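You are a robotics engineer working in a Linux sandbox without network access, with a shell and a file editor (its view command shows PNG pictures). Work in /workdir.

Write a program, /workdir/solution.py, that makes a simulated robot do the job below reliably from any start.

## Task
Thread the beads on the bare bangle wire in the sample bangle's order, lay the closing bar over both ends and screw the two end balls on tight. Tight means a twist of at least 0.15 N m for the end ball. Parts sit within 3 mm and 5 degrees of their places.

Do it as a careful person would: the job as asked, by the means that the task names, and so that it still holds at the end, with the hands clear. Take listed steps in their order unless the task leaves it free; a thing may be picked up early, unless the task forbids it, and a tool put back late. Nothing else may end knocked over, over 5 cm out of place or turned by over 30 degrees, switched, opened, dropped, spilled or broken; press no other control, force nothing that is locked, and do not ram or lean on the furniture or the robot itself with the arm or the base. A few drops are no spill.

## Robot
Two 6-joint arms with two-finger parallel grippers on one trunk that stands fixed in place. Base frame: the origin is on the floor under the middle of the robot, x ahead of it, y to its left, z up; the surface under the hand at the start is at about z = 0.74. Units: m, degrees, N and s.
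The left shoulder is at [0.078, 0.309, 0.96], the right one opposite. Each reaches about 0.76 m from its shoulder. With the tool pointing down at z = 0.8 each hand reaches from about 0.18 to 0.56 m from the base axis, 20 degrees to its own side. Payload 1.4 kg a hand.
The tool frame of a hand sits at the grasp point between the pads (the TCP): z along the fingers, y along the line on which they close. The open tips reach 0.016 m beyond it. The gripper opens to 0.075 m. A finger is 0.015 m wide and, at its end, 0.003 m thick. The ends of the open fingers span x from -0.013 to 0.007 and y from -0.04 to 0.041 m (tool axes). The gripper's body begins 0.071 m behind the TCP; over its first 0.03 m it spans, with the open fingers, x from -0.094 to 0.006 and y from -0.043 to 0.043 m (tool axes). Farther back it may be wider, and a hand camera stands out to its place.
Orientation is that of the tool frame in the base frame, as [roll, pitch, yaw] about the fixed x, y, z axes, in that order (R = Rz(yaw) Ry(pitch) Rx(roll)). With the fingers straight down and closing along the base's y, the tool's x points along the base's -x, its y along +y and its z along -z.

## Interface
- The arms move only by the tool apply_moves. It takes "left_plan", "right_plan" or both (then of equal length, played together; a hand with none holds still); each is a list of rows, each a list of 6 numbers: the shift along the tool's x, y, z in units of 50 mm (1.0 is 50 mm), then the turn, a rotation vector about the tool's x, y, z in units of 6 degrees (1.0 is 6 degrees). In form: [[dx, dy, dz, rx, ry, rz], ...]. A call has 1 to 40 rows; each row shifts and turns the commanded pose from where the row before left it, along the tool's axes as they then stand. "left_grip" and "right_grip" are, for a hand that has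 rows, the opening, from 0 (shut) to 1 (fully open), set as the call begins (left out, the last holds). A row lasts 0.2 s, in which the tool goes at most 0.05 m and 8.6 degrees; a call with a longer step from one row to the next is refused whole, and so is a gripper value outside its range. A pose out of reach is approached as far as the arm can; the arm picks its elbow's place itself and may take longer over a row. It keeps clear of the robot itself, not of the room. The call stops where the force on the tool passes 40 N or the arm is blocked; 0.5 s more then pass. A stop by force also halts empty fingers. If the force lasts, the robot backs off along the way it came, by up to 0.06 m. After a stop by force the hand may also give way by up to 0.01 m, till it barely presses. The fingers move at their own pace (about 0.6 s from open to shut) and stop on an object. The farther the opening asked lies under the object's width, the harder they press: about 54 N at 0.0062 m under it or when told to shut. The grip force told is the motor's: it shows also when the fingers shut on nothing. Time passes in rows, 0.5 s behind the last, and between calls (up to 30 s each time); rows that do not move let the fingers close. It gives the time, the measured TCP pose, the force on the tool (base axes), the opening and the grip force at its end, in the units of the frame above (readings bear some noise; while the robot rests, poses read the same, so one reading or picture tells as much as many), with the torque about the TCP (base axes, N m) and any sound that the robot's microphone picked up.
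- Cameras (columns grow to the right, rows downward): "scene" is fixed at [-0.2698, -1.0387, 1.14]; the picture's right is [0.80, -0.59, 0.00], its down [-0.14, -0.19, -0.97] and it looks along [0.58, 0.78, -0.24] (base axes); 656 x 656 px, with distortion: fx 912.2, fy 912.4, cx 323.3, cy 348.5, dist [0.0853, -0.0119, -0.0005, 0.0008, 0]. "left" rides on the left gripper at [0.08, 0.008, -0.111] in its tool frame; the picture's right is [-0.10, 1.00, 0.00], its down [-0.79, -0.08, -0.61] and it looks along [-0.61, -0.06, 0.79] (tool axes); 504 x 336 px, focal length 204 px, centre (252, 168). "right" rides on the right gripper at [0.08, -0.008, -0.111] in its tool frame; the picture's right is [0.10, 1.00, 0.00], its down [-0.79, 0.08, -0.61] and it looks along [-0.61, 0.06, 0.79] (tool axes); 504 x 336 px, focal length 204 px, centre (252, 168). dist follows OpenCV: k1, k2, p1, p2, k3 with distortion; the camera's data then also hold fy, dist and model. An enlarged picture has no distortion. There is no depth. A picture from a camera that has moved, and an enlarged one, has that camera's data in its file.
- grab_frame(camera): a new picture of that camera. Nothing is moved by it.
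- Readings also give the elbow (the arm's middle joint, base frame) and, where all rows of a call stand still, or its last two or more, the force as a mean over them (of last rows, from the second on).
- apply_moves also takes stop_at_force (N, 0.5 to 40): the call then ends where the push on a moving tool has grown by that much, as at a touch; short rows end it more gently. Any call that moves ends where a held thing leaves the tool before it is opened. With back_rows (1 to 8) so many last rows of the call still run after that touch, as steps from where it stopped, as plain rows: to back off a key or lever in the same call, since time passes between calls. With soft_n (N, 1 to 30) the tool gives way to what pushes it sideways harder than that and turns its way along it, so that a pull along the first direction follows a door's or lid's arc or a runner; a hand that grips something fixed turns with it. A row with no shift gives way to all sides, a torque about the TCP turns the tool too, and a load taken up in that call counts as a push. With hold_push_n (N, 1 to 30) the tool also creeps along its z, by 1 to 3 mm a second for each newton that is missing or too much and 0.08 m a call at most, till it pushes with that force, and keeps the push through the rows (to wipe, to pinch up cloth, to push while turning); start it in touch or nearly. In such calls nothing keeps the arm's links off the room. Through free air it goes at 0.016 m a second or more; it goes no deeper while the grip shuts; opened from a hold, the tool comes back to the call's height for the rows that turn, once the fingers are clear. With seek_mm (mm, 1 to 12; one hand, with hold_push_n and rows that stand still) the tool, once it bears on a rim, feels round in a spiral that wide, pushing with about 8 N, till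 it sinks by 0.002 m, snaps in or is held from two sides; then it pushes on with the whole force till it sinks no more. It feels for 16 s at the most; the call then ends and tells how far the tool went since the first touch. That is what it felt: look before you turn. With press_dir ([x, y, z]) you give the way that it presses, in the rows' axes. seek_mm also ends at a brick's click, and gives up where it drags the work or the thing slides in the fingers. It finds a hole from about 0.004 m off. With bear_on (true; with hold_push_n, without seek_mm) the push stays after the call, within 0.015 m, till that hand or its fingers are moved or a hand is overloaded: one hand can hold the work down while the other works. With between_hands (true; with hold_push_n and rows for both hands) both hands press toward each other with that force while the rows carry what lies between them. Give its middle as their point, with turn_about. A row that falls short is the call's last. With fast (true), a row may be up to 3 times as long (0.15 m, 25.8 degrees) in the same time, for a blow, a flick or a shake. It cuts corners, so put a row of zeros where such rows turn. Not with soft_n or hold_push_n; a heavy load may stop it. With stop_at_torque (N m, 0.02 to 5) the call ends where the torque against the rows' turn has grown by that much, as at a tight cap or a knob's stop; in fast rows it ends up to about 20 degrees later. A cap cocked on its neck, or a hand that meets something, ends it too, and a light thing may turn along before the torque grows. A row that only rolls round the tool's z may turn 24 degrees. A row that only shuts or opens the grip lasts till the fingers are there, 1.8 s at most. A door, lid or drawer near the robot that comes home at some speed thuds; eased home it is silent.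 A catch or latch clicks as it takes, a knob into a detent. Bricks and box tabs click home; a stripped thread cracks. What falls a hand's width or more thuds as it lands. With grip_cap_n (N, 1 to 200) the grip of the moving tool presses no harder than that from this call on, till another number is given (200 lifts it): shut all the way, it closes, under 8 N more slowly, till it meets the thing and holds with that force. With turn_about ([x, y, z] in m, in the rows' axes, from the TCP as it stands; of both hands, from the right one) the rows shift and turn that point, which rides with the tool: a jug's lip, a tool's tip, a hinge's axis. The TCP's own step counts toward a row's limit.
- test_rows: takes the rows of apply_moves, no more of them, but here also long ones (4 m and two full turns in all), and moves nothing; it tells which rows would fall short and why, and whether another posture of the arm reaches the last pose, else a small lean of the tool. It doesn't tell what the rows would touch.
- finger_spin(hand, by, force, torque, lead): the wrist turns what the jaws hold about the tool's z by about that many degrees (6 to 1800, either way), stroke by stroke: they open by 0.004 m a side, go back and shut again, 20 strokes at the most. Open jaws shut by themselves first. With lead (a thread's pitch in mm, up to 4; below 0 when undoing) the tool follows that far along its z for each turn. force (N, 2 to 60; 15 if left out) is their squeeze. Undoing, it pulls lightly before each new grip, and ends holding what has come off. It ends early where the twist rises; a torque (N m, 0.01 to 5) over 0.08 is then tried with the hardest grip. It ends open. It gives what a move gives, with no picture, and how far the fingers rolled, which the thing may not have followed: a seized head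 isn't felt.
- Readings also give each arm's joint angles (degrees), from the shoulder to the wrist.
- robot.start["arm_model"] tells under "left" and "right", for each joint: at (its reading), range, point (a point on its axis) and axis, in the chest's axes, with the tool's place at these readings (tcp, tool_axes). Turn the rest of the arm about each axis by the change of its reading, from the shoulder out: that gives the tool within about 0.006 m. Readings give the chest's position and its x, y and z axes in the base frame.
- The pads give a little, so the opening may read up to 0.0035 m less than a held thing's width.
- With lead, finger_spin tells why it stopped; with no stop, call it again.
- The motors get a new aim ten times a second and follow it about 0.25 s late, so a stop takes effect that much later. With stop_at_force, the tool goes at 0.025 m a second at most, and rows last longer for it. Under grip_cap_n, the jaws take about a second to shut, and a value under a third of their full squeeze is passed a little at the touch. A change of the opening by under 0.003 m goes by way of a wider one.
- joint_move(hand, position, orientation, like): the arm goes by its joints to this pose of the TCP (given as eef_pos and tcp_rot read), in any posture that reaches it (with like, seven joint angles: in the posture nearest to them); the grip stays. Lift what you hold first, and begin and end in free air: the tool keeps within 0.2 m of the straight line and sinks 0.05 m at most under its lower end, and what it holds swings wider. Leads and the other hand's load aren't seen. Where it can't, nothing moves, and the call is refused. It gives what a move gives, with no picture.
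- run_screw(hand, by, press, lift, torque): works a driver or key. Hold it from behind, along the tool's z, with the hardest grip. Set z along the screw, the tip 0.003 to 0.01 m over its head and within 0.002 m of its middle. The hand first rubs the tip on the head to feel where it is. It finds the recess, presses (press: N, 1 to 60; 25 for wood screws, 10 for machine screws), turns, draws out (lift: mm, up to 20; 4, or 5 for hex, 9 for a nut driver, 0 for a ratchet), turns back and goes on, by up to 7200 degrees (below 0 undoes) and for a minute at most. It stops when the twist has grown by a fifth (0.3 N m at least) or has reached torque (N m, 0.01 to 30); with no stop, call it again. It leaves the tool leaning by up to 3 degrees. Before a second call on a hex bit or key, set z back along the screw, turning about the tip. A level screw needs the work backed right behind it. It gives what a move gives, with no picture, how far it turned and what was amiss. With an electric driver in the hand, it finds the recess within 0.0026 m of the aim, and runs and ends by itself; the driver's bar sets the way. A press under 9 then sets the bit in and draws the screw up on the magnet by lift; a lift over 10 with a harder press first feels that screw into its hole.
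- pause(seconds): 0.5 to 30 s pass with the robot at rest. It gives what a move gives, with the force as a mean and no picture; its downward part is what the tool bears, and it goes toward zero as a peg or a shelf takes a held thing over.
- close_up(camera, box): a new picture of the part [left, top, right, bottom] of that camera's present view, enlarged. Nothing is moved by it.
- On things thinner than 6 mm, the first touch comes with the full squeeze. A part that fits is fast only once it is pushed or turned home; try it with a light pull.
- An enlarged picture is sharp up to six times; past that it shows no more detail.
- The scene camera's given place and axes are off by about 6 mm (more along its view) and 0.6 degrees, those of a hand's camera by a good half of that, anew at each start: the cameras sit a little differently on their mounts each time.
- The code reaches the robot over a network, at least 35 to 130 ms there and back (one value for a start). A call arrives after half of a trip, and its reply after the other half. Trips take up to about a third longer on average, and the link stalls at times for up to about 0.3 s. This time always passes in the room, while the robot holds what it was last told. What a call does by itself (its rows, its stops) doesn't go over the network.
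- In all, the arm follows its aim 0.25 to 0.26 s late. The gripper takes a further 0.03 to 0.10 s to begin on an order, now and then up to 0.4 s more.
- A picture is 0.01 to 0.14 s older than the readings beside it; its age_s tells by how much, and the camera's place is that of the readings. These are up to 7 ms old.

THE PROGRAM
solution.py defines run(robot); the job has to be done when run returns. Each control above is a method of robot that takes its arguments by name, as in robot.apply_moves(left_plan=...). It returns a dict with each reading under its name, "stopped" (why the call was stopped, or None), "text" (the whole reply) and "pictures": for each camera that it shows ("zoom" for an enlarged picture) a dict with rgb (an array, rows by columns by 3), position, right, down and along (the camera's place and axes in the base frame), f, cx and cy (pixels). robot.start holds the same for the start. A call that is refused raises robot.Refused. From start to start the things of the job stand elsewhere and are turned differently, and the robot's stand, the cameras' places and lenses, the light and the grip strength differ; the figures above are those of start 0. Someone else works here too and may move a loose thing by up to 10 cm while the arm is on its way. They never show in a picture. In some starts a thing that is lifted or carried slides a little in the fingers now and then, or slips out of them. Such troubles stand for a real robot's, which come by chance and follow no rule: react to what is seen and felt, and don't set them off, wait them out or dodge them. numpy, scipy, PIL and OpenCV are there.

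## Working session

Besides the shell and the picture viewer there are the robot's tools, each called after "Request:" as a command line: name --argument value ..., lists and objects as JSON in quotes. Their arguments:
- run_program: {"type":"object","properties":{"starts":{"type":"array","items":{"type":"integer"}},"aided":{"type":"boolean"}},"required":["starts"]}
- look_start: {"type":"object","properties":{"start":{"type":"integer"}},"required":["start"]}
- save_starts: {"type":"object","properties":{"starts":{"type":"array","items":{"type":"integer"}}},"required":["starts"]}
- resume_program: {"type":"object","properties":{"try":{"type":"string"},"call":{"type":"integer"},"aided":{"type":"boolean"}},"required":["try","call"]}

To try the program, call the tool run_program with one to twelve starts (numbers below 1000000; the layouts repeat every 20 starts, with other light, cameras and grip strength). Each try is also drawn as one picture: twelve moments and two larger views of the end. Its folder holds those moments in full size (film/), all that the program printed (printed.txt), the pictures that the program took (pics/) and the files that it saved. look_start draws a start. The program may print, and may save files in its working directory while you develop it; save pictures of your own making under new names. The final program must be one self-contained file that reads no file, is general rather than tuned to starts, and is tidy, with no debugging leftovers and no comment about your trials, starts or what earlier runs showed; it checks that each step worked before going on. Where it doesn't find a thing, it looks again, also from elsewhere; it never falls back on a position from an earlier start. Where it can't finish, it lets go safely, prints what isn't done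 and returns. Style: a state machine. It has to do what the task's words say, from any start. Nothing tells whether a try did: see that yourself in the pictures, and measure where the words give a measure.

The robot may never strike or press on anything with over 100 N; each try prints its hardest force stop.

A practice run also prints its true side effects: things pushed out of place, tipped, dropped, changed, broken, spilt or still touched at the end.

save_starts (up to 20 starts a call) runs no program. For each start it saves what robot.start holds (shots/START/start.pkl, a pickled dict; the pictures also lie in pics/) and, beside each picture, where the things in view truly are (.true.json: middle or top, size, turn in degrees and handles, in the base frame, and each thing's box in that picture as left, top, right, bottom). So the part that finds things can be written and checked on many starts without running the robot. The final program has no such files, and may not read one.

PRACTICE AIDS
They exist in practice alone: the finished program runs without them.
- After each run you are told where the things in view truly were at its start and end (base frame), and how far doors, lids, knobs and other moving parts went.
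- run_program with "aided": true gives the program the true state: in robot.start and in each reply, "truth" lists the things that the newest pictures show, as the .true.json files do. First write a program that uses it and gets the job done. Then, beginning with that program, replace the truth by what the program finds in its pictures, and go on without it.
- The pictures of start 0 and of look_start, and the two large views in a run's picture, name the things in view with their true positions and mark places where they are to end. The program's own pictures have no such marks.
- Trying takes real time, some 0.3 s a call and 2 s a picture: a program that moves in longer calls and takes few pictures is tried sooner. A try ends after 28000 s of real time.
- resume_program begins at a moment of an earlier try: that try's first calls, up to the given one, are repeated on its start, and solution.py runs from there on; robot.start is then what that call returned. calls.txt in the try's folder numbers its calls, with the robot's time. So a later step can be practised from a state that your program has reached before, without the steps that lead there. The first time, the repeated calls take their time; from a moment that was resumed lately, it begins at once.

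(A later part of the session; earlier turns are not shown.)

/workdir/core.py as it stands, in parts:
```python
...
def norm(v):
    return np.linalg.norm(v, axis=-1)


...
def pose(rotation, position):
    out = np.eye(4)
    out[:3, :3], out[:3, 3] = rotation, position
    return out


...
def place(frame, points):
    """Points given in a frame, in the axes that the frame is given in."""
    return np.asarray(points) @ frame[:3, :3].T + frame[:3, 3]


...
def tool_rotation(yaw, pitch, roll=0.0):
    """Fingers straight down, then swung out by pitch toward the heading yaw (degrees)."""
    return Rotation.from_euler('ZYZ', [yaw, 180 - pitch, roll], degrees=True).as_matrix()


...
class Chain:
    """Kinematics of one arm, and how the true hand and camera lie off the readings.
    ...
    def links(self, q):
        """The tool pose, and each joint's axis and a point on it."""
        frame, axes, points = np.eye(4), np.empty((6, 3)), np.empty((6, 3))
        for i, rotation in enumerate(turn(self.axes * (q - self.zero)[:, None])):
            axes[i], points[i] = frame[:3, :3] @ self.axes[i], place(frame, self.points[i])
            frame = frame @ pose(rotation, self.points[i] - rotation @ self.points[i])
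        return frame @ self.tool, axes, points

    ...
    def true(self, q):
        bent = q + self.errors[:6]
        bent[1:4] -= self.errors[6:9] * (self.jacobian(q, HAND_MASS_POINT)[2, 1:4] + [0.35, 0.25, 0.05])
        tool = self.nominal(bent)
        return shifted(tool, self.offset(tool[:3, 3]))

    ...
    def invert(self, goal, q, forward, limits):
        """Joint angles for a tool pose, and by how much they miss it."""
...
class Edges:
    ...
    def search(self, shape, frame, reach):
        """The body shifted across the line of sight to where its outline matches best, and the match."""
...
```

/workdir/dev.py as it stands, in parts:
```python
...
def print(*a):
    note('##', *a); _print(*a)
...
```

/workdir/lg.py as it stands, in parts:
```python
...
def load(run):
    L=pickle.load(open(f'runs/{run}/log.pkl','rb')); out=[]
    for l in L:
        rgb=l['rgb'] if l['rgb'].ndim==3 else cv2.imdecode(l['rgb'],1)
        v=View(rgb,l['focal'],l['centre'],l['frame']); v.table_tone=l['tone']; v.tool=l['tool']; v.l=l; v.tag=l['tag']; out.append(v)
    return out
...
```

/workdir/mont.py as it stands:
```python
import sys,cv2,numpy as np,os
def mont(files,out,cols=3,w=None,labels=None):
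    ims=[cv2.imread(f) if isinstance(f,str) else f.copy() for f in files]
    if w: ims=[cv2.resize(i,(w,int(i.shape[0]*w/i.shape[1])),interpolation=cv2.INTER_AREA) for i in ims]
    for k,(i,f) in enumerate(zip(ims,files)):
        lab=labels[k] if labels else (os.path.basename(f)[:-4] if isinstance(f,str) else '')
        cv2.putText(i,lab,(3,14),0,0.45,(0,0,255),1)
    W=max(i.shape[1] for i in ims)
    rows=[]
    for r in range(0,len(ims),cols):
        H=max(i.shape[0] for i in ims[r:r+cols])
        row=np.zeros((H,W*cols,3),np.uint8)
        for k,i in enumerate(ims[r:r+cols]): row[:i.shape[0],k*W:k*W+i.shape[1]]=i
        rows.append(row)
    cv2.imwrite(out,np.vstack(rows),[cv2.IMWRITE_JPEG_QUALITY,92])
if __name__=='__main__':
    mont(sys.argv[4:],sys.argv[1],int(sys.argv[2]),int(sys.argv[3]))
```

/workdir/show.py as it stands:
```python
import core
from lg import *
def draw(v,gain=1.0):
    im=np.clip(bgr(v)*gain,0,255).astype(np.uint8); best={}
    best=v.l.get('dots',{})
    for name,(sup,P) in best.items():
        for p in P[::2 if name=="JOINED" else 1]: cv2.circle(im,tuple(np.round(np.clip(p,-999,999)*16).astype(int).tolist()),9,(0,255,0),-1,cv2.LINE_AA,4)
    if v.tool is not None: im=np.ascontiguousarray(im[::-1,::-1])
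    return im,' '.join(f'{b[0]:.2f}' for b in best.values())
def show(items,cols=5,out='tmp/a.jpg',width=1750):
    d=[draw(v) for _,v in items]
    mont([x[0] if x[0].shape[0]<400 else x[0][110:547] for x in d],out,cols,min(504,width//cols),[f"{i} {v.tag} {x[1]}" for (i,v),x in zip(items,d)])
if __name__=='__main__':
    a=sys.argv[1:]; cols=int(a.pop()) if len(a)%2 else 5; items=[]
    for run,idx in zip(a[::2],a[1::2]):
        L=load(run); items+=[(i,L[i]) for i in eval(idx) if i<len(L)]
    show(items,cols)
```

Request:
run_program --starts '[0]'

```text
start 0: the program ran to its end; ended at 16 s after 119 calls; force stops 0; side effects: none; picture: runs/025_start0/film.png
truly, at the start (base frame, m): teal bead middle [0.436, -0.423, 0.746], turned 170.0 degrees; white bead middle [0.319, -0.256, 0.746], turned -151.0 degrees; pink bead middle [0.463, 0.197, 0.753], turned -137.0 degrees; yellow bead middle [0.604, -0.072, 0.746], turned -130.0 degrees; white bead middle [0.708, -0.31, 0.746], turned 76.0 degrees; purple bead middle [0.375, 0.134, 0.746], turned 119.0 degrees; teal bead middle [0.554, -0.345, 0.753], turned 118.0 degrees; white bead middle [0.403, -0.029, 0.746], turned 104.0 degrees; pink bead middle [0.337, 0.032, 0.746], turned -112.0 degrees; yellow bead middle [0.42, 0.022, 0.746], turned 65.0 degrees; white bead middle [0.619, -0.274, 0.746], turned -125.0 degrees; purple bead middle [0.485, 0.316, 0.746], turned 163.0 degrees; closing bar middle [0.607, 0.388, 0.758], turned -56.0 degrees; end ball middle [0.397, -0.084, 0.747], turned -155.0 degrees; end ball middle [0.35, -0.089, 0.747], turned -29.0 degrees; orange bead middle [0.454, -0.277, 0.753], turned -90.0 degrees
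truly, at the end (base frame, m): teal bead middle [0.436, -0.423, 0.746], turned 170.0 degrees; white bead middle [0.319, -0.256, 0.746], turned -151.0 degrees; pink bead middle [0.463, 0.197, 0.753], turned -137.0 degrees; yellow bead middle [0.604, -0.072, 0.746], turned -130.0 degrees; white bead middle [0.708, -0.31, 0.746], turned 76.0 degrees; purple bead middle [0.375, 0.134, 0.746], turned 119.0 degrees; teal bead middle [0.554, -0.345, 0.753], turned 118.0 degrees; white bead middle [0.403, -0.029, 0.746], turned 104.0 degrees; pink bead middle [0.337, 0.032, 0.746], turned -112.0 degrees; yellow bead middle [0.42, 0.022, 0.746], turned 65.0 degrees; white bead middle [0.619, -0.274, 0.746], turned -125.0 degrees; purple bead middle [0.485, 0.316, 0.746], turned 163.0 degrees; closing bar middle [0.607, 0.388, 0.758], turned -56.0 degrees; end ball middle [0.397, -0.084, 0.747], turned -155.0 degrees; end ball middle [0.35, -0.089, 0.747], turned -29.0 degrees; orange bead middle [0.454, -0.277, 0.753], turned -90.0 degrees
28.942442893981934 ['stopped', 'text', 'right hand would fall short', 'pictures'] (-0.3, 0.75, 0, 0, "right hand would fall short: row 2 (row 2: the arm would meet the robot's body; short by 0.134 m and 0.0 degrees; no clear posture reaches the last pose from here)") (-0.3, 0.75, 0, 45, 'right hand would fall short: row 2 (row 2: joint 3 at its end (1 is at the shoulder); short by 0.182 m and 0.0 degrees; no clear posture reaches the last pose from here)') 9.2
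before [-0.   1.2  2. ] [ 0.23 -0.    0.04] 3.3
jm [-0.2  1.1  1.9] [ 0.33 -0.    0.04] 10.0
still [-0.2  1.1  1.9] [0.33 0.1  0.04] 10.7
jm [-0.2  1.1  1.9] [0.33 0.1  0.04] 11.5
still [-0.2  1.1  1.9] [0.33 0.1  0.04] 12.2
jm [-0.7 -0.2 -4.6] [-0.01  0.79 -0.06] 13.1
 [-4.7, -0.9, -4.5]
right_moment: [0.03, -0.14, 0.08]
right_width: 0.075
right_gripper_force: 0.2
right_joint angles: [4.4, 11.9, 0.0, 99.8, 49.5, 91.7, 4.0]
right_elbow: [0.1339, -0.2941, 1.218]
chest position: [0.0002, 0.0001, 0.9601]
chest axes: [[1.0, 0.0, 0.0], [0.0, 1.0, 0.0], [0.0, 0.0, 1.0]]
still [-0.6 -0.4 -3. ] [-0.11  0.49 -0.06] 13.8
back [0.4 0.7 3.1] [ 0.13 -0.3   0.04] 14.8
again [-0.3 -0.1 -3.6] [-0.24  0.49 -0.15] 15.7
```

```bash
cd /workdir && cat > an38.py <<'E'
from lg import *
import re
out=pickle.load(open('runs/025_start0/probe.pkl','rb'))
st=pickle.load(open('shots/0/start.pkl','rb')); c=Chain(st,'right')
for y,z,yaw,pitch,t in out:
    m=re.search(r"row 2: ([^;]*); short by ([\d.]+)",t)
    if not m or 'row 1' in t: print(y,z,yaw,pitch,t[20:90]); continue
    x=0.12+float(m[2]); T=pose(tool_rotation(yaw,pitch),[x,y,z]); q=c.invert(T,c.zero,c.nominal,c.limits)[0]; P=c.links(q)[2]
    if 'body' in m[1]: print(y,z,yaw,pitch,m[1][-10:],round(x,3),'cam',(place(T,[0.087,-0.008,-0.12])*1e3).round(),'j4',(P[3]*1e3).round(),'j5',(P[4]*1e3).round(), np.degrees(q[:3]).round())
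E
python3 an38.py | sed 's/\.00//g' | cut -c1-150
```

```text
-0.3 0.75 0 0 bot's body 0.254 cam [ 167 -308  870] j4 [ 298 -300  990] j5 [ 337 -300  916] [ -0  20 143]
-0.3 0.75 0 25 bot's body 0.309 cam [ 179 -308  822] j4 [ 247 -300  986] j5 [ 314 -300  936] [ -0  14 156]
-0.3 0.75 45 0 bot's body 0.228 cam [ 172 -367  870] j4 [ 259 -269  990] j5 [ 298 -263  916] [   9   15  152]
-0.3 0.75 45 25 bot's body 0.266 cam [ 180 -397  822] j4 [ 224 -319  990] j5 [ 282 -326  930] [ -7   9 161]
-0.3 0.75 45 45 bot's body 0.256 cam [ 158 -409  773] j4 [ 173 -351  969] j5 [ 229 -377  912] [-24  13 171]
-0.3 0.75 -45 0 bot's body 0.239 cam [ 172 -244  870] j4 [ 270 -331  990] j5 [ 309 -337  916] [ -8  16 150]
-0.3 0.75 -45 25 bot's body 0.28 cam [ 183 -214  822] j4 [ 238 -281  990] j5 [ 296 -274  930] [   6   11  157]
-0.3 0.75 -45 45 bot's body 0.266 cam [ 157 -202  773] j4 [ 181 -249  968] j5 [ 239 -225  913] [  23   14  169]
-0.3 0.8 0 0 bot's body 0.215 cam [ 128 -308  920] j4 [ 259 -300 1040] j5 [ 298 -300  966] [ -0   1 149]
-0.3 0.8 0 25 bot's body 0.292 cam [ 162 -308  872] j4 [ 230 -300 1036] j5 [ 297 -300  986] [ -0  -4 156]
-0.3 0.8 0 45 bot's body 0.325 cam [ 179 -308  823] j4 [ 186 -300 1001] j5 [ 266 -300  977] [ -0  -3 168]
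-0.3 0.8 45 0 bot's body 0.214 cam [ 158 -367  920] j4 [ 245 -269 1040] j5 [ 284 -262  966] [ 10  -1 152]
-0.3 0.8 45 25 bot's body 0.254 cam [ 168 -397  872] j4 [ 212 -319 1040] j5 [ 270 -326  980] [ -7  -9 159]
-0.3 0.8 45 45 bot's body 0.276 cam [ 178 -409  823] j4 [ 190 -351 1017] j5 [ 249 -375  963] [-22  -6 164]
-0.3 0.8 -45 0 bot's body 0.213 cam [ 146 -244  920] j4 [ 244 -331 1040] j5 [ 283 -338  966] [-10  -1 152]
-0.3 0.8 -45 25 bot's body 0.261 cam [ 164 -214  872] j4 [ 219 -281 1040] j5 [ 277 -274  980] [  7  -8 157]
-0.3 0.8 -45 45 bot's body 0.29 cam [ 181 -202  823] j4 [ 202 -249 1017] j5 [ 263 -227  964] [ 20  -3 162]
-0.3 0.85 0 0 bot's body 0.229 cam [ 142 -308  970] j4 [ 273 -300 1090] j5 [ 312 -300 1016] [ -0  -5 140]
-0.3 0.85 0 25 bot's body 0.262 cam [ 132 -308  922] j4 [ 200 -300 1086] j5 [ 267 -300 1036] [ -0 -23 154]
-0.3 0.85 0 45 bot's body 0.262 cam [ 116 -308  873] j4 [ 123 -300 1051] j5 [ 203 -300 1027] [ -0 -47 171]
-0.3 0.85 45 0 bot's body 0.2 cam [ 144 -367  970] j4 [ 231 -269 1090] j5 [ 270 -262 1016] [ 10 -14 148]
-0.3 0.85 45 25 bot's body 0.204 cam [ 118 -397  922] j4 [ 164 -318 1091] j5 [ 220 -328 1030] [-10 -35 159]
-0.3 0.85 45 45 bot's body 0.211 cam [ 113 -409  873] j4 [ 139 -354 1071] j5 [ 182 -383 1006] [-34 -36 164]
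-0.3 0.85 -45 0 bot's body 0.2 cam [ 133 -244  970] j4 [ 231 -331 1090] j5 [ 270 -338 1016] [-10 -14 148]
-0.3 0.85 -45 25 bot's body 0.204 cam [ 107 -214  922] j4 [ 164 -282 1091] j5 [ 220 -272 1030] [ 10 -35 159]
-0.3 0.85 -45 45 bot's body 0.221 cam [ 112 -202  873] j4 [ 146 -248 1071] j5 [ 193 -219 1008] [ 31 -34 163]
-0.3 0.9 0 0 bot's body 0.214 cam [ 127 -308 1020] j4 [ 258 -300 1140] j5 [ 297 -300 1066] [ -0 -14 135]
-0.3 0.9 0 25 bot's body 0.273 cam [ 143 -308  972] j4 [ 211 -300 1136] j5 [ 278 -300 1086] [ -0 -25 143]
-0.3 0.9 0 45 bot's body 0.284 cam [ 138 -308  923] j4 [ 145 -300 1101] j5 [ 225 -300 1077] [ -0 -44 159]
-0.3 0.9 45 0 bot's body 0.165 cam [ 109 -367 1020] j4 [ 196 -269 1140] j5 [ 235 -260 1066] [ 13 -29 144]
-0.3 0.9 45 25 bot's body 0.191 cam [ 105 -397  972] j4 [ 151 -318 1141] j5 [ 207 -329 1079] [-11 -43 149]
-0.3 0.9 45 45 bot's body 0.195 cam [  97 -409  923] j4 [ 129 -357 1122] j5 [ 164 -386 1052] [-40 -43 154]
-0.3 0.9 -45 0 bot's body 0.162 cam [  95 -244 1020] j4 [ 193 -331 1140] j5 [ 232 -340 1066] [-13 -30 145]
-0.3 0.9 -45 25 bot's body 0.189 cam [  92 -214  972] j4 [ 149 -282 1141] j5 [ 205 -271 1079] [ 11 -43 150]
-0.3 0.9 -45 45 bot's body 0.197 cam [  88 -202  923] j4 [ 130 -244 1122] j5 [ 166 -214 1053] [ 39 -43 154]
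-0.15 0.75 0 0 bot's body 0.255 cam [ 168 -158  870] j4 [ 299 -150  990] j5 [ 332 -129  916] [  32   26  132]
-0.15 0.75 0 25 bot's body 0.309 cam [ 179 -158  822] j4 [ 257 -165  988] j5 [ 309 -129  933] [  34   21  143]
-0.15 0.75 0 45 bot's body 0.299 cam [ 153 -158  773] j4 [ 182 -180  959] j5 [ 235 -127  922] [  45   22  160]
-0.15 0.75 45 0 bot's body 0.229 cam [ 173 -217  870] j4 [ 260 -119  990] j5 [289 -92 916] [  42   25  135]
-0.15 0.75 45 25 bot's body 0.266 cam [ 180 -247  822] j4 [ 219 -189  987] j5 [ 274 -151  936] [  35   15  154]
-0.15 0.75 45 45 bot's body 0.256 cam [ 158 -259  773] j4 [ 152 -240  952] j5 [ 218 -196  926] [  33   23  174]
-0.15 0.75 -45 0 bot's body 0.239 cam [172 -94 870] j4 [ 270 -181  990] j5 [ 304 -162  916] [  29   21  143]
-0.15 0.75 -45 25 bot's body 0.28 cam [183 -64 822] j4 [ 257 -130  993] j5 [ 288 -103  921] [  41   22  138]
-0.15 0.75 -45 45 bot's body 0.266 cam [157 -52 773] j4 [212 -78 971] j5 [227 -57 892] [  56   29  136]
-0.15 0.8 0 0 bot's body 0.171 cam [  84 -158  920] j4 [ 215 -150 1040] j5 [ 243 -123  966] [  44    5  146]
-0.15 0.8 0 25 bot's body 0.292 cam [ 162 -158  872] j4 [ 241 -166 1039] j5 [ 291 -128  983] [  37    7  143]
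-0.15 0.8 0 45 bot's body 0.325 cam [ 179 -158  823] j4 [ 204 -179 1007] j5 [ 263 -130  973] [  40    8  154]
-0.15 0.8 45 0 bot's body 0.214 cam [ 158 -217  920] j4 [ 245 -119 1040] j5 [273 -91 966] [  44   13  135]
-0.15 0.8 45 25 bot's body 0.254 cam [ 168 -247  872] j4 [ 208 -190 1036] j5 [ 261 -150  986] [ 37  -1 153]
-0.15 0.8 45 45 bot's body 0.276 cam [ 178 -259  823] j4 [ 170 -237 1002] j5 [ 239 -197  976] [ 30  -3 168]
-0.15 0.8 -45 0 bot's body 0.213 cam [146 -94 920] j4 [ 244 -181 1040] j5 [ 277 -160  966] [  33    5  145]
-0.15 0.8 -45 25 bot's body 0.26 cam [163 -64 872] j4 [ 238 -129 1043] j5 [ 267 -101  970] [  44   10  138]
-0.15 0.8 -45 45 bot's body 0.29 cam [181 -52 823] j4 [ 234  -83 1022] j5 [253 -58 944] [  51   20  132]
-0.15 0.85 0 0 bot's body 0.171 cam [  84 -158  970] j4 [ 215 -150 1090] j5 [ 243 -123 1016] [ 44  -4 140]
-0.15 0.85 0 25 bot's body 0.175 cam [  45 -158  922] j4 [ 137 -164 1091] j5 [ 163 -117 1028] [ 61 -19 151]
-0.15 0.85 0 45 bot's body 0.182 cam [  36 -158  873] j4 [  92 -166 1071] j5 [ 104 -113 1008] [ 77 -21 157]
-0.15 0.85 45 0 bot's body 0.2 cam [ 144 -217  970] j4 [ 231 -119 1090] j5 [ 258  -90 1016] [  47    3  132]
-0.15 0.85 45 25 bot's body 0.204 cam [ 118 -247  922] j4 [ 161 -194 1086] j5 [ 207 -146 1036] [ 46 -21 153]
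-0.15 0.85 45 45 bot's body 0.217 cam [ 119 -259  873] j4 [ 118 -247 1051] j5 [ 176 -192 1027] [ 43 -39 170]
-0.15 0.85 -45 0 bot's body 0.2 cam [133 -94 970] j4 [ 231 -181 1090] j5 [ 263 -159 1016] [ 35  -6 141]
-0.15 0.85 -45 25 bot's body 0.204 cam [107 -64 922] j4 [ 186 -124 1093] j5 [ 205  -97 1016] [ 54  -4 139]
-0.15 0.9 0 0 h
-0.15 0.9 0 25 h
-0.15 0.9 0 45 h
-0.15 0.9 45 0 h
-0.15 0.9 45 25 bot's body 0.211 cam [ 125 -247  972] j4 [ 167 -194 1136] j5 [ 215 -146 1086] [ 45 -25 143]
-0.15 0.9 45 45 bot's body 0.223 cam [ 125 -259  923] j4 [ 123 -246 1101] j5 [ 183 -193 1077] [ 41 -45 159]
-0.15 0.9 -45 0 h
-0.45 0.75 0 0 bot's body 0.172 cam [  85 -458  870] j4 [ 216 -450  990] j5 [ 244 -477  916] [-44  17 149]
-0.45 0.75 0 25 bot's body 0.205 cam [  75 -458  822] j4 [ 162 -434  991] j5 [ 198 -480  930] [-53  10 160]
-0.45 0.75 0 45 bot's body 0.239 cam [  93 -458  773] j4 [ 135 -421  964] j5 [ 171 -480  917] [-58  17 167]
-0.45 0.75 45 0 bot's body 0.213 cam [ 157 -517  870] j4 [ 244 -419  990] j5 [ 277 -440  916] [-33  17 148]
-0.45 0.75 45 25 bot's body 0.231 cam [ 145 -547  822] j4 [ 211 -473  993] j5 [ 235 -501  918] [-49  18 145]
-0.45 0.75 45 45 bot's body 0.236 cam [ 138 -559  773] j4 [ 185 -529  970] j5 [ 193 -544  888] [-61  28 138]
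-0.45 0.75 -45 0 bot's body 0.239 cam [ 172 -394  870] j4 [ 270 -481  990] j5 [ 300 -507  916] [-41  26 134]
-0.45 0.75 -45 25 bot's body 0.28 cam [ 183 -364  822] j4 [ 233 -412  987] j5 [ 289 -448  936] [-33  16 151]
-0.45 0.75 -45 45 bot's body 0.266 cam [ 157 -352  773] j4 [ 161 -362  952] j5 [ 229 -404  926] [-32  23 172]
-0.45 0.8 0 0 bot's body 0.171 cam [  84 -458  920] j4 [ 215 -450 1040] j5 [ 243 -477  966] [-44   5 145]
-0.45 0.8 0 25 bot's body 0.197 cam [  67 -458  872] j4 [ 155 -434 1041] j5 [ 189 -481  980] [-55  -7 156]
-0.45 0.8 0 45 bot's body 0.225 cam [  79 -458  823] j4 [ 124 -422 1016] j5 [ 155 -482  965] [-62  -6 165]
-0.45 0.8 45 0 bot's body 0.213 cam [ 157 -517  920] j4 [ 244 -419 1040] j5 [ 277 -440  966] [-33   5 145]
-0.45 0.8 45 25 bot's body 0.231 cam [ 145 -547  872] j4 [ 211 -473 1043] j5 [ 235 -501  968] [-49   7 142]
-0.45 0.8 45 45 bot's body 0.234 cam [ 136 -559  823] j4 [ 183 -529 1020] j5 [ 191 -545  938] [-62  17 137]
-0.45 0.8 -45 0 bot's body 0.142 cam [  75 -394  920] j4 [ 173 -481 1040] j5 [ 194 -515  966] [-58   4 146]
-0.45 0.8 -45 25 bot's body 0.261 cam [ 164 -364  872] j4 [ 214 -411 1037] j5 [ 269 -449  986] [-36   0 152]
-0.45 0.8 -45 45 bot's body 0.29 cam [ 181 -352  823] j4 [ 184 -365 1002] j5 [ 254 -402  976] [-28  -0 165]
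-0.45 0.85 0 0 bot's body 0.171 cam [  84 -458  970] j4 [ 215 -450 1090] j5 [ 243 -477 1016] [-44  -4 140]
-0.45 0.85 0 25 bot's body 0.175 cam [  45 -458  922] j4 [ 137 -436 1091] j5 [ 164 -484 1028] [-61 -19 151]
-0.45 0.85 0 45 bot's body 0.182 cam [  36 -458  873] j4 [  92 -434 1071] j5 [ 104 -487 1008] [-77 -21 157]
-0.45 0.85 45 0 bot's body 0.2 cam [ 144 -517  970] j4 [ 231 -419 1090] j5 [ 264 -441 1016] [-35  -6 141]
-0.45 0.85 45 25 bot's body 0.204 cam [ 118 -547  922] j4 [ 186 -476 1093] j5 [ 205 -503 1016] [-55  -4 139]
-0.45 0.85 -45 0 bot's body 0.142 cam [  75 -394  970] j4 [ 173 -481 1090] j5 [ 194 -515 1016] [-58  -5 140]
-0.45 0.85 -45 25 bot's body 0.192 cam [  95 -364  922] j4 [ 150 -405 1086] j5 [ 194 -456 1036] [-49 -24 155]
-0.45 0.85 -45 45 bot's body 0.23 cam [ 121 -352  873] j4 [ 128 -356 1051] j5 [ 191 -407 1027] [-39 -35 168]
-0.45 0.9 0 0 h
-0.45 0.9 0 25 h
-0.45 0.9 0 45 h
-0.45 0.9 45 0 h
-0.45 0.9 -45 0 h
-0.45 0.9 -45 25 bot's body 0.21 cam [ 113 -364  972] j4 [ 166 -406 1136] j5 [ 214 -454 1086] [-45 -26 144]
-0.45 0.9 -45 45 bot's body 0.223 cam [ 114 -352  923] j4 [ 123 -354 1101] j5 [ 183 -407 1077] [-41 -44 159]
```

```bash
cd /workdir && grep ">> advance\|>> measure_swing\|>> tighten\|>> finish" runs/024_start103/trace.txt; grep "stroke" runs/024_start103/trace.txt | cut -c1-120 | awk 'NR<4 || (NR>14 && NR<24) || NR>36'; python3 - <<'E'
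import pickle,numpy as np
np.set_printoptions(precision=2,suppress=True,linewidth=200)
M=pickle.load(open('/workdir/runs/024_start103/moves.pkl','rb'))
B=np.degrees([m[6] for m in M]); print('bias pct',np.percentile(abs(B),[50,90,99,100],axis=0))
F=np.degrees([m[5]-m[4] for m in M if m[2]]); print('miss',np.percentile(abs(F),[50,90,99,100],axis=0))
print(np.percentile([np.linalg.norm(m[7])*1e3 for m in M if m[2]],[50,90,99,100]))
E
```

```text
[37] >> advance call 75 snap 11 t=103 real=220 0
[45] >> advance call 106 snap 20 t=149 real=311 1
[53] >> advance call 136 snap 29 t=192 real=393 2
[65] >> advance call 193 snap 46 t=275 real=554 3
[76] >> advance call 256 snap 59 t=359 real=725 4
[84] >> advance call 286 snap 68 t=399 real=800 5
[92] >> advance call 331 snap 77 t=465 real=943 6
[100] >> advance call 373 snap 86 t=518 real=1061 7
[111] >> advance call 433 snap 99 t=611 real=1261 8
[124] >> advance call 488 snap 114 t=696 real=1448 9
[132] >> advance call 523 snap 123 t=742 real=1564 10
[140] >> advance call 551 snap 132 t=784 real=1647 11
[148] >> advance call 577 snap 141 t=829 real=1734 12
[180] >> measure_swing call 673 snap 177 t=982 real=2115 13
[198] >> tighten call 784 snap 193 t=1210 real=3011 13
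[201] >> advance call 800 snap 195 t=1226 real=3055 13
[209] >> measure_swing call 829 snap 203 t=1277 real=3183 14
[229] >> tighten call 953 snap 221 t=1511 real=4053 14
[232] >> advance call 969 snap 223 t=1526 real=4096 14
[232] >> finish call 969 snap 224 t=1526 real=4096 15
[180] strokes left 45.786 -98.214
[184] stroke 0.1 143.7 144 [-0.00  0.66 -0.48] [-8.00  2.00  1.30] 0.091 0.015
[185] stroke 0.1 143.9 288 [ 0.79  2.70 -2.31] [-12.30   2.40  -1.30] 0.176 0.015
[197] stroke 0.1 143.5 2013 [-0.15  0.69  0.21] [-9.00  2.90 -0.30] 0.105 0.015
[198] !! stroke stopped in row 13 (left hand): the torque grew by the amount asked; the commanded pose is now the measur
[198] stroke 0.1 98.5 2111 [ 0.26  0.83 -1.24] [ 4.30 -0.90  1.50] -0.127 0.015
[199] !! stroke stopped in row 5 (left hand): the torque grew by the amount asked; the commanded pose is now the measure
[199] stroke 0.2 3.9 2115 [ 0.21  1.64 -1.26] [-0.50 -0.90  0.50] 0.075 0.015
[200] !! stroke stopped in row 3 (left hand): the torque grew by the amount asked; the commanded pose is now the measure
[200] stroke 0.17 1.0 2116 [ 0.64  1.52 -0.64] [-1.50  0.20 -0.80] 0.074 0.015
[209] strokes left 31.675 -96.325
[213] stroke 0.1 127.4 127 [-1.51  3.42 -3.32] [-15.90   5.70  -2.80] 0.228 0.015
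[227] stroke 0.1 127.4 1912 [-1.98  2.11 -3.45] [ 3.90 -1.80  1.80] 0.052 0.015
[228] stroke 0.1 127.4 2040 [-0.07  2.36 -0.95] [-16.40   5.50   0.70] 0.271 0.015
[229] !! stroke stopped in row 13 (left hand): the torque grew by the amount asked; the commanded pose is now the measur
[229] stroke 0.1 91.9 2132 [ 0.85 -0.13  0.22] [ 5.70 -2.00  1.60] -0.142 0.015
[230] !! stroke stopped in row 3 (left hand): the torque grew by the amount asked; the commanded pose is now the measure
[230] stroke 0.2 0.5 2132 [ 0.41  1.30 -1.11] [-1.10  0.20 -0.70] 0.123 0.015
[231] !! stroke stopped in row 3 (left hand): the torque grew by the amount asked; the commanded pose is now the measure
[231] stroke 0.17 0.2 2132 [ 0.88  1.69 -1.18] [-0.50 -0.60  0.20] 0.104 0.015
bias pct [[0.1  0.17 0.31 0.24 0.1  0.14]
 [0.23 0.49 0.97 0.69 0.25 0.33]
 [0.35 0.88 1.67 1.15 0.4  0.53]
 [0.49 1.6  2.57 2.08 0.53 0.8 ]]
miss [[0.08 0.15 0.3  0.27 0.09 0.11]
 [0.22 0.49 0.89 0.73 0.31 0.3 ]
 [0.57 1.01 1.77 1.36 0.54 0.47]
 [0.88 1.69 3.05 2.63 0.7  0.67]]
[1.82 3.58 7.47 9.88]
```

```bash
cd /workdir && awk '/>> advance.* 12$/{f=1} f' runs/024_start103/trace.txt | head -75 | cut -c1-130; python3 show.py 024_start103 "[156,159,162,165,168,171,175,176]" 4
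```

```text
[148] >> advance call 577 snap 141 t=829 real=1734 12
[148] >> choose call 577 snap 142 t=829 real=1734 13
[148] >> inspect call 577 snap 143 t=829 real=1734 13
[150] inspect end ball 0.909 [ 282.34  130.96  747.95] [ 0.00  0.00  1.00]
[150] >> plan call 581 snap 144 t=836 real=1744 13
[150] >> pick call 581 snap 145 t=836 real=1744 13
[150] pick right [  58.46  140.00    0.00] [  1.83   0.00  11.20] 0.032
[151]   fit 0.94 [-3.60 -5.97  1.27] [ 24.01   2.32  28.49] [ 0.13  0.52  0.00]
[152]   fit 0.9 [-0.52  0.15  0.24] [ 10.88   0.03  20.97] [ 0.31  0.34 -0.00]
[153]   fit 0.87 [-0.55 -0.51  0.29] [ 2.03 -0.18 10.26] [ 0.91  0.37 -0.01]
[153] >> lift call 589 snap 146 t=854 real=1763 13
[154] held 0.79 [ 1.60 -0.04  9.84] [-0.00  0.00  0.00] 0.015
[154] >> line_up call 592 snap 147 t=856 real=1769 13
[155] end 0.51 [ 2.38 -3.58 -3.01]
[155] end 0.5 [ 0.47 -6.81 -3.49]
[155] fars [-5.94 -3.13] [ 0.92  0.01  1.26]
[155] held 0.5 [  3.46   0.21  11.01] [ 0.00  0.00 -0.00] 0.015
[156] end 0.394 [-0.93  0.87  0.31]
[156] ## line_up: the wire is not where it was
[156] >> recover call 597 snap 148 t=862 real=1782 13
[156] >> find_wire call 598 snap 149 t=864 real=1785 13
[157] wire 0.325 [ 494.04   54.81  866.44] -0.496
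[157] >> lift call 600 snap 150 t=866 real=1796 13
[158] held 0.54 [ 3.48 -0.12 11.05] [-0.00  0.00  0.00] 0.015
[158] >> line_up call 602 snap 151 t=871 real=1806 13
[159] end 0.633 [ 2.73 -2.62 -0.85]
[159] end 0.573 [ 1.72 -4.50 -0.56]
[159] fars [-3.35 -1.45] [ 0.19 -0.00  0.35]
[159] held 0.55 [  3.49   0.25  11.04] [ 0.00  0.00 -0.00] 0.015
[160] end 0.364 [-0.03 -0.64 -1.20]
[160] ## line_up: the wire is not where it was
[160] >> recover call 606 snap 152 t=875 real=1817 13
[160] >> find_wire call 607 snap 153 t=877 real=1821 13
[161] wire 0.341 [ 494.44   54.72  866.71] -0.556
[161] >> lift call 609 snap 154 t=879 real=1831 13
[162] held 0.68 [ 3.54 -0.10 11.11] [-0.00  0.00  0.00] 0.015
[162] >> line_up call 611 snap 155 t=884 real=1842 13
[163] end 0.408 [ 1.43 -3.22 -3.22]
[163] ## line_up: the wire is not where it was
[163] >> recover call 613 snap 156 t=886 real=1849 13
[163] >> find_wire call 614 snap 157 t=888 real=1854 13
[164] wire 0.316 [ 494.36   54.85  866.28] -0.65
[164] >> lift call 616 snap 158 t=890 real=1864 13
[165] held 0.65 [ 3.56 -0.10 11.13] [-0.00  0.00  0.00] 0.015
[165] >> line_up call 618 snap 159 t=895 real=1874 13
[166] end 0.52 [ 2.52 -3.26 -2.12]
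[166] end 0.352 [ 2.22 -5.72 -0.61]
[166] ## line_up: the wire is not where it was
[166] >> recover call 620 snap 160 t=898 real=1883 13
[166] >> set_down call 621 snap 161 t=900 real=1887 13
[166] set [ 2.40  2.35  1.91]
[166] >> choose call 626 snap 162 t=909 real=1908 13
[166] >> inspect call 626 snap 163 t=909 real=1908 13
[168] inspect end ball 0.932 [ 347.40    8.97  747.70] [-0.00 -0.00  1.00]
[168] >> plan call 631 snap 164 t=920 real=1925 13
[168] >> pick call 631 snap 165 t=920 real=1925 13
[168] pick right [  50.05  140.00    0.00] [  1.83   0.00  11.20] 0.032
[169]   fit 0.95 [-3.63 -5.16  1.06] [ 23.43   2.31  29.15] [ 0.11  0.03 -0.00]
[170]   fit 0.95 [-0.55 -0.01  0.04] [ 9.08 -0.51 20.52] [-0.01  0.16  0.00]
[171]   fit 0.83 [ 0.72 -1.11  1.01] [ 1.37 -0.88 10.14] [ 0.44  0.17 -0.00]
[171] >> lift call 641 snap 166 t=938 real=1956 13
[172] held 0.81 [ 1.20 -0.01 10.22] [-0.00 -0.00  0.00] 0.015
[172] >> line_up call 644 snap 167 t=940 real=1963 13
[173] end 0.449 [ 2.22 -3.02 -2.25]
[173] ## line_up: the wire is not where it was
[173] >> recover call 646 snap 168 t=944 real=1970 13
[173] >> find_wire call 647 snap 169 t=945 real=1974 13
[174] wire 0.31 [ 493.95   54.21  866.68] -0.294
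[174] >> lift call 649 snap 170 t=948 real=1982 13
[175] held 0.68 [ 1.24 -0.03 10.25] [ 0.00  0.00 -0.00] 0.015
[175] >> line_up call 651 snap 171 t=952 real=1992 13
[176] end 0.531 [ 2.61 -3.15 -1.94]
[176] end 0.135 [ 1.28 -4.82 -1.36]
[176] ## line_up: the wire is not where it was
[176] >> recover call 653 snap 172 t=955 real=2000 13
```

View /workdir/tmp/a.jpg

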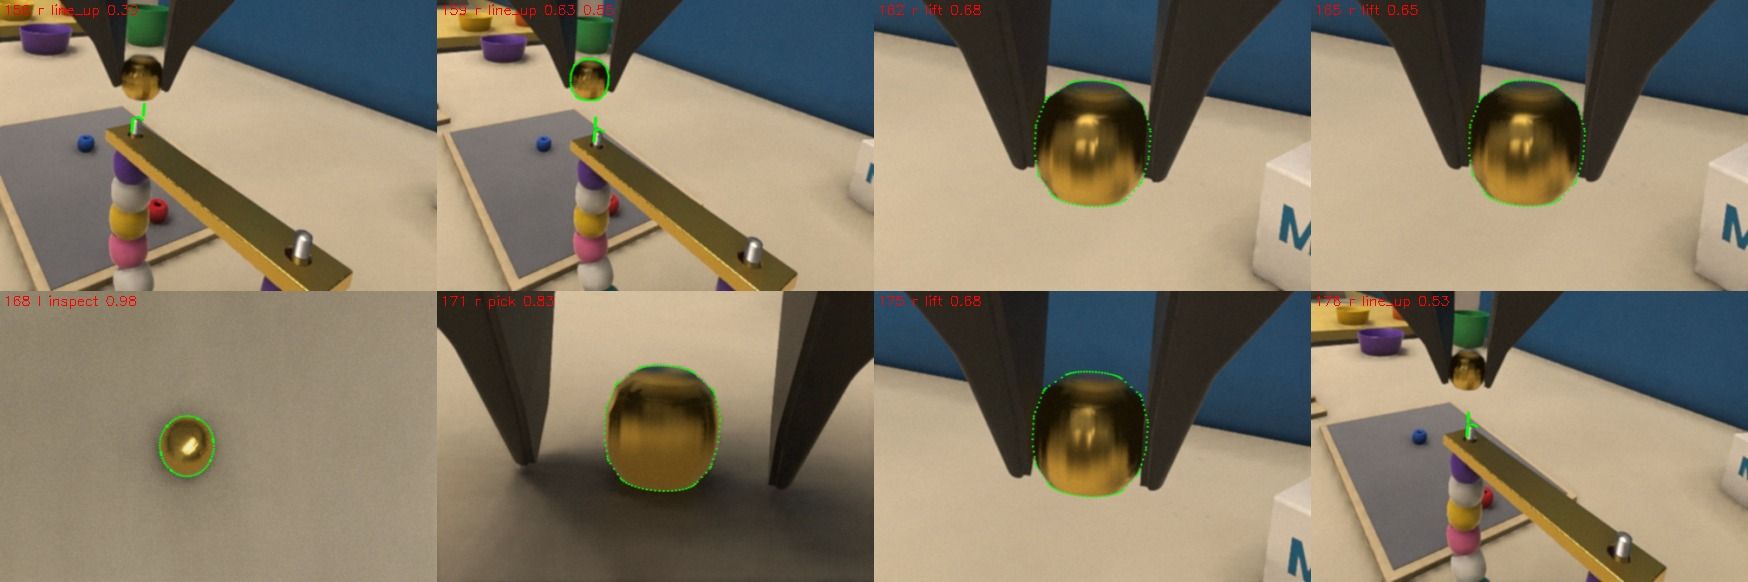

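```bash
cd /workdir && grep "wire 0\|final" runs/024_start103/trace.txt | awk '{printf "%s %s; ", $1,$3}'; python3 show.py 024_start103 "[84,140,148,157,201,232,233,207]" 4
```

```text
[28] 0.751; [37] 0.754; [45] 0.477; [53] 0.608; [65] 0.449; [76] 0.531; [84] 0.416; [92] 0.466; [100] 0.486; [111] 0.45; [124] 0.475; [132] 0.467; [140] 0.361; [148] 0.371; [157] 0.325; [161] 0.341; [164] 0.316; [174] 0.31; [177] 0.32; [201] 0.4; [232] 0.386; [233] 0.416; 
```

View /workdir/tmp/a.jpg

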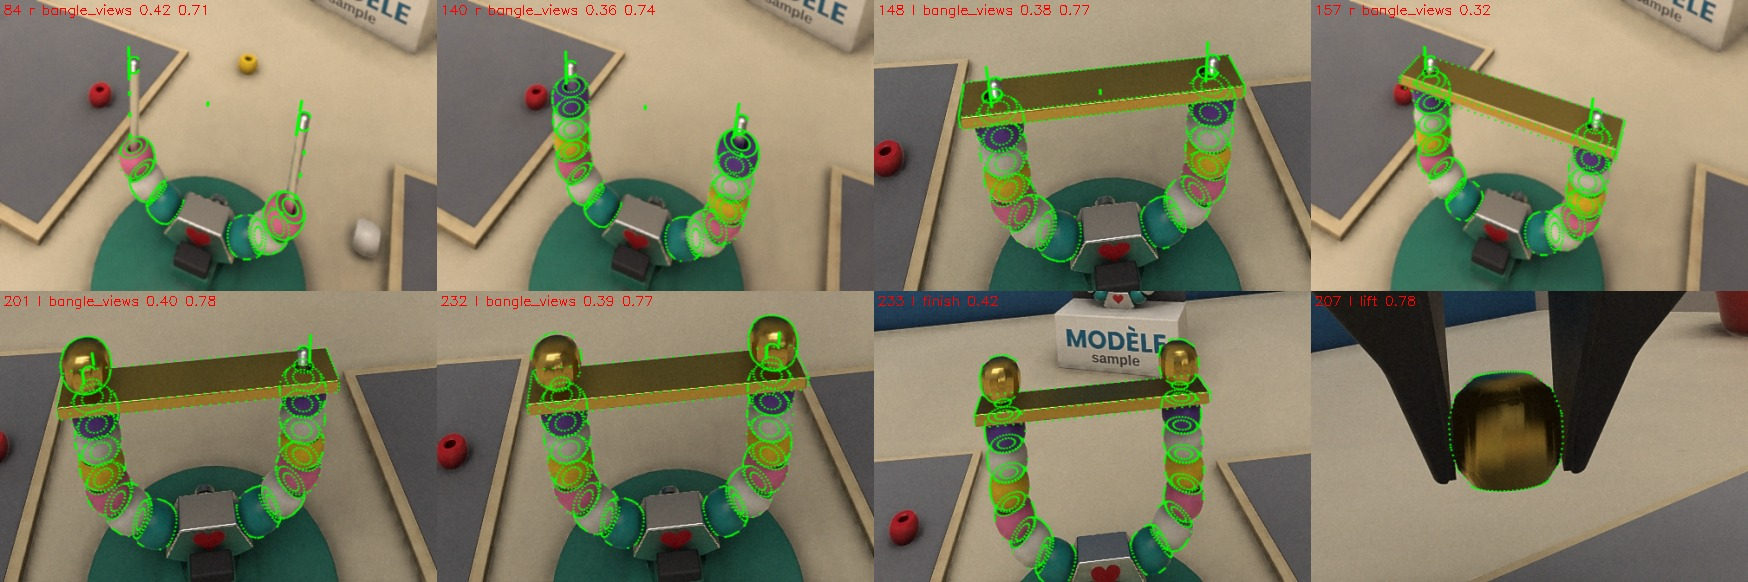

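```bash
cd /workdir && python3 - <<'E'
import re,glob
for f in sorted(glob.glob('runs/024*/trace.txt')):
    L=open(f).read().split('\n'); print(f); cur=None; st=''; side=''
    for l in L:
        if ' pick left' in l or ' pick right' in l: side=l.split()[2][0]+' p'+str(round(180-float(re.findall(r'-?[\d.]+',l.split('[')[2])[1])))
        if 'fars' in l: fars=l.split('fars')[1]
        if '>>' in l:
            if cur: print('  ',cur)
            cur=None
            if '>> thread' in l or '>> start_ball' in l: cur=f"{l.split()[0]} n={l.split()[-1]} {side} "+re.sub(r'\s+',' ',fars)+' :'; last=None
        elif 'sunk' in l and cur:
            v=[round(float(x),1) for x in re.findall(r'-?[\d.]+',l.split('sunk')[1])]
            if v!=last: cur+=' '+str(v).replace(' ','')
            last=v
E
```

```text
runs/024_start100/trace.txt
   [36] n=0 r p40  [-0.43 -0.52] [-0.01 0.00 -0.02] : [1.2,-1.3,-2.3] [1.0,1.3,-2.9] [0.1,0.6,-3.0] [0.2,0.3,-3.5] [1.0,0.6,-2.5] [1.6,-0.1,-2.9] [1.1,0.5,-3.0] [1.3,-0.8,-2.9]
   [39] n=0 r p40  [-0.30 -0.45] [-0.03 0.00 -0.07] : [-0.5,-0.5,-9.0]
   [47] n=1 r p40  [ 0.01 0.61] [-0.01 -0.00 -0.04] : [-0.3,-0.1,-8.5]
   [55] n=2 r p40  [ 0.01 -0.09] [ 0.13 -0.00 0.32] : [2.1,-0.3,-1.4] [-0.8,1.0,-8.5]
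   [63] n=3 r p40  [-0.39 -1.01] [-0.14 0.00 -0.34] : [-0.1,-0.4,-8.6]
   [71] n=4 l p40  [-1.82 -1.08] [-0.17 0.00 -0.48] : [-1.0,-0.3,-10.0]
   [79] n=5 l p40  [-0.61 -0.42] [-0.21 -0.00 -0.51] : [-1.1,-1.1,-8.8]
   [87] n=6 l p40  [-0.23 -0.11] [-0.10 -0.00 -0.24] : [0.6,0.2,-9.2]
   [95] n=7 r p35  [-0.06 0.04] [ 0.17 0.00 0.35] : [1.3,0.7,-1.1] [-0.8,0.8,-7.8]
runs/024_start103/trace.txt
   [36] n=0 l p40  [ 0.03 -0.15] [-0.03 -0.00 -0.08] : [0.1,0.5,-8.5]
   [44] n=1 r p40  [-0.21 -0.22] [ 0.35 0.00 0.76] : [1.3,0.1,-1.9] [-1.5,0.8,-10.2]
   [52] n=2 l p53  [ 0.67 0.30] [-0.05 -0.00 -0.31] : [-0.5,0.5,-4.7] [-0.1,0.6,-12.1]
   [64] n=3 r p40  [-0.32 -0.10] [ 0.32 0.00 0.74] : [0.8,-0.2,-2.7] [0.2,0.6,-3.1] [0.8,0.5,-2.0] [1.4,0.1,-2.6] [0.3,-0.1,-2.0] [-1.6,0.4,-12.1]
   [72] n=4 l p40  [ 0.81 0.26] [-0.17 0.00 -0.41] : [0.5,-0.2,-1.4] [3.1,-1.6,-0.5] [0.4,-0.2,-1.4] [0.8,0.0,-0.8]
   [75] n=4 l p40  [-0.60 -0.16] [-0.09 0.00 -0.22] : [-0.5,-0.1,-8.3]
   [83] n=5 r p40  [-0.88 -1.16] [ 0.32 0.00 0.72] : [0.1,0.0,-9.8]
   [91] n=6 l p40  [-0.86 -0.60] [-0.17 0.00 -0.41] : [-1.0,-0.0,-0.8] [1.8,-1.6,-0.8] [0.3,0.3,-0.7] [-2.0,0.2,-3.2] [-1.2,0.7,-12.9]
   [99] n=7 l p40  [-0.90 -0.30] [-0.07 -0.00 -0.17] : [0.4,0.7,-1.1] [5.0,-1.1,-0.6] [-0.4,1.4,-8.2]
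   [107] n=8 l p40  [-1.92 -0.74] [ 0.05 0.00 0.09] : [0.1,-1.4,-2.0] [1.1,-2.6,-1.1] [2.1,-3.0,-0.9] [2.5,-3.6,0.1]
   [110] n=8 l p40  [ 1.10 0.35] [ 0.04 0.00 0.09] : [1.4,-0.4,-1.8] [1.7,-0.7,-1.5] [1.3,-1.4,-2.4] [0.7,0.1,-9.2]
   [123] n=9 l p40  [-1.14 -0.40] [-0.10 -0.00 -0.24] : [-0.5,1.3,-8.5]
   [131] n=10 l p40  [-1.79 -0.94] [ 0.02 0.00 0.04] : [1.4,-0.5,-1.6] [1.4,-0.7,-1.6] [-0.3,1.4,-6.9] [0.1,0.9,-11.7]
   [139] n=11 r p40  [-0.06 0.65] [ 0.25 0.00 0.58] : [-0.7,-0.7,-11.0]
   [147] n=12 l p40  [-1.11 -1.13] [-0.29 0.00 -0.22] : [1.4,0.2,-6.4] [1.8,0.1,-8.5]
   [180] n=13 r p40  [-0.11 -0.07] [-0.14 0.00 -0.18] : [-0.1,-0.4,-2.1] [0.8,3.0,-1.9] [0.7,0.5,-0.8]
   [209] n=14 l p45  [ 0.44 0.03] [-0.44 0.00 -1.30] : [-0.5,-0.0,-0.1] [0.2,0.6,-0.9] [-1.8,0.2,-0.1]
runs/024_start111/trace.txt
   [36] n=0 l p30  [ 0.03 0.05] [-0.14 -0.00 -0.22] : [-0.9,-0.2,-8.7]
   [48] n=1 l p40  [ 0.16 -0.16] [-0.20 -0.00 -0.43] : [-1.0,-0.6,-9.8]
   [56] n=2 l p40  [-1.93 -0.77] [-0.14 -0.00 -0.36] : [-0.3,0.6,-8.4]
   [64] n=3 r p40  [-1.23 -1.82] [ 0.31 0.00 0.73] : [0.5,-0.4,-8.2]
   [76] n=4 l p40  [-0.66 -0.55] [-0.34 0.00 -0.81] : [-0.2,-0.8,-9.0]
runs/024_start114/trace.txt
   [36] n=0 l p40  [-0.69 -0.26] [ 0.10 0.00 0.22] : [0.4,0.5,-7.4] [0.2,-0.1,-12.3]
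   [44] n=1 r p40  [-0.33 -0.52] [ 0.17 -0.00 0.38] : [-0.8,0.1,-9.6]
   [52] n=2 r p35  [ 0.01 0.41] [ 0.17 -0.00 0.29] : [-1.0,-0.4,-12.4]
```

```bash
cd /workdir && python3 - <<'E'
import json
t=json.load(open('shots/3/pics/000_scene.true.json'))
for x in t['things']:
    if 'bead' not in json.dumps(x)[:40] or x is t['things'][0]: print(json.dumps(x)[:260])
E
cat sunk.py | head -20; cat ed.py
```

```text
{"name": "teal bead", "centre": [0.566, -0.222, 0.753], "size": [0.016, 0.016, 0.012], "yaw": -134.0, "tilt": 0, "foot_top_z": [0.747, 0.759], "box": [378, 277, 388, 287]}
{"name": "closing bar", "centre": [0.488, 0.434, 0.758], "size": [0.092, 0.016, 0.005], "yaw": -85.0, "tilt": 0, "foot_top_z": [0.756, 0.761], "box": [189, 490, 244, 553]}
{"name": "end ball", "centre": [0.284, 0.125, 0.747], "size": [0.016, 0.016, 0.015], "yaw": -132.0, "tilt": 0, "foot_top_z": [0.74, 0.755], "box": [476, 422, 489, 435]}
{"name": "end ball", "centre": [0.56, -0.117, 0.754], "size": [0.016, 0.016, 0.015], "yaw": -136.0, "tilt": 0, "foot_top_z": [0.747, 0.762], "box": [358, 300, 366, 310]}
{"name": "bare bangle wire", "centre": [0.498, 0.05, 0.821], "size": [0.076, 0.014, 0.092], "yaw": -90.0, "tilt": 0, "foot_top_z": [0.775, 0.867], "box": [345, 280, 370, 351]}
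import sys,re,glob
for f in sorted(glob.glob(f'runs/{sys.argv[1]}*/trace.txt')):
    print(f); cur=''
    for l in open(f):
        w=l.split()
        if len(w)<3: continue
        if w[1]=='inspect': cur=w[2]
        if w[1]=='pick': arm=w[2][0]
        if '>> put_on' in l: print(f'\n  {w[0]} {cur} {arm} n{w[-1]}',end=' ')
        if w[1]in('sunk','deep'): print(w[1][0]+re.sub(r'\s+',' ',l[l.rindex('['):].strip()),end=' ')
        if w[1]=='check': print('| chk',w[4],w[-1],end=' ')
    print()
def sub(path, *pairs):
    s=open('/workdir/'+path).read()
    for a,b in zip(pairs[::2],pairs[1::2]):
        if isinstance(a,tuple):
            i=s.index(a[0]); j=s.index(a[1],i+1) if a[1] else len(s); s=s[:i]+b+s[j:]
        else:
            assert s.count(a)==1,(path,a,s.count(a)); s=s.replace(a,b)
    open('/workdir/'+path,'w').write(s)
```

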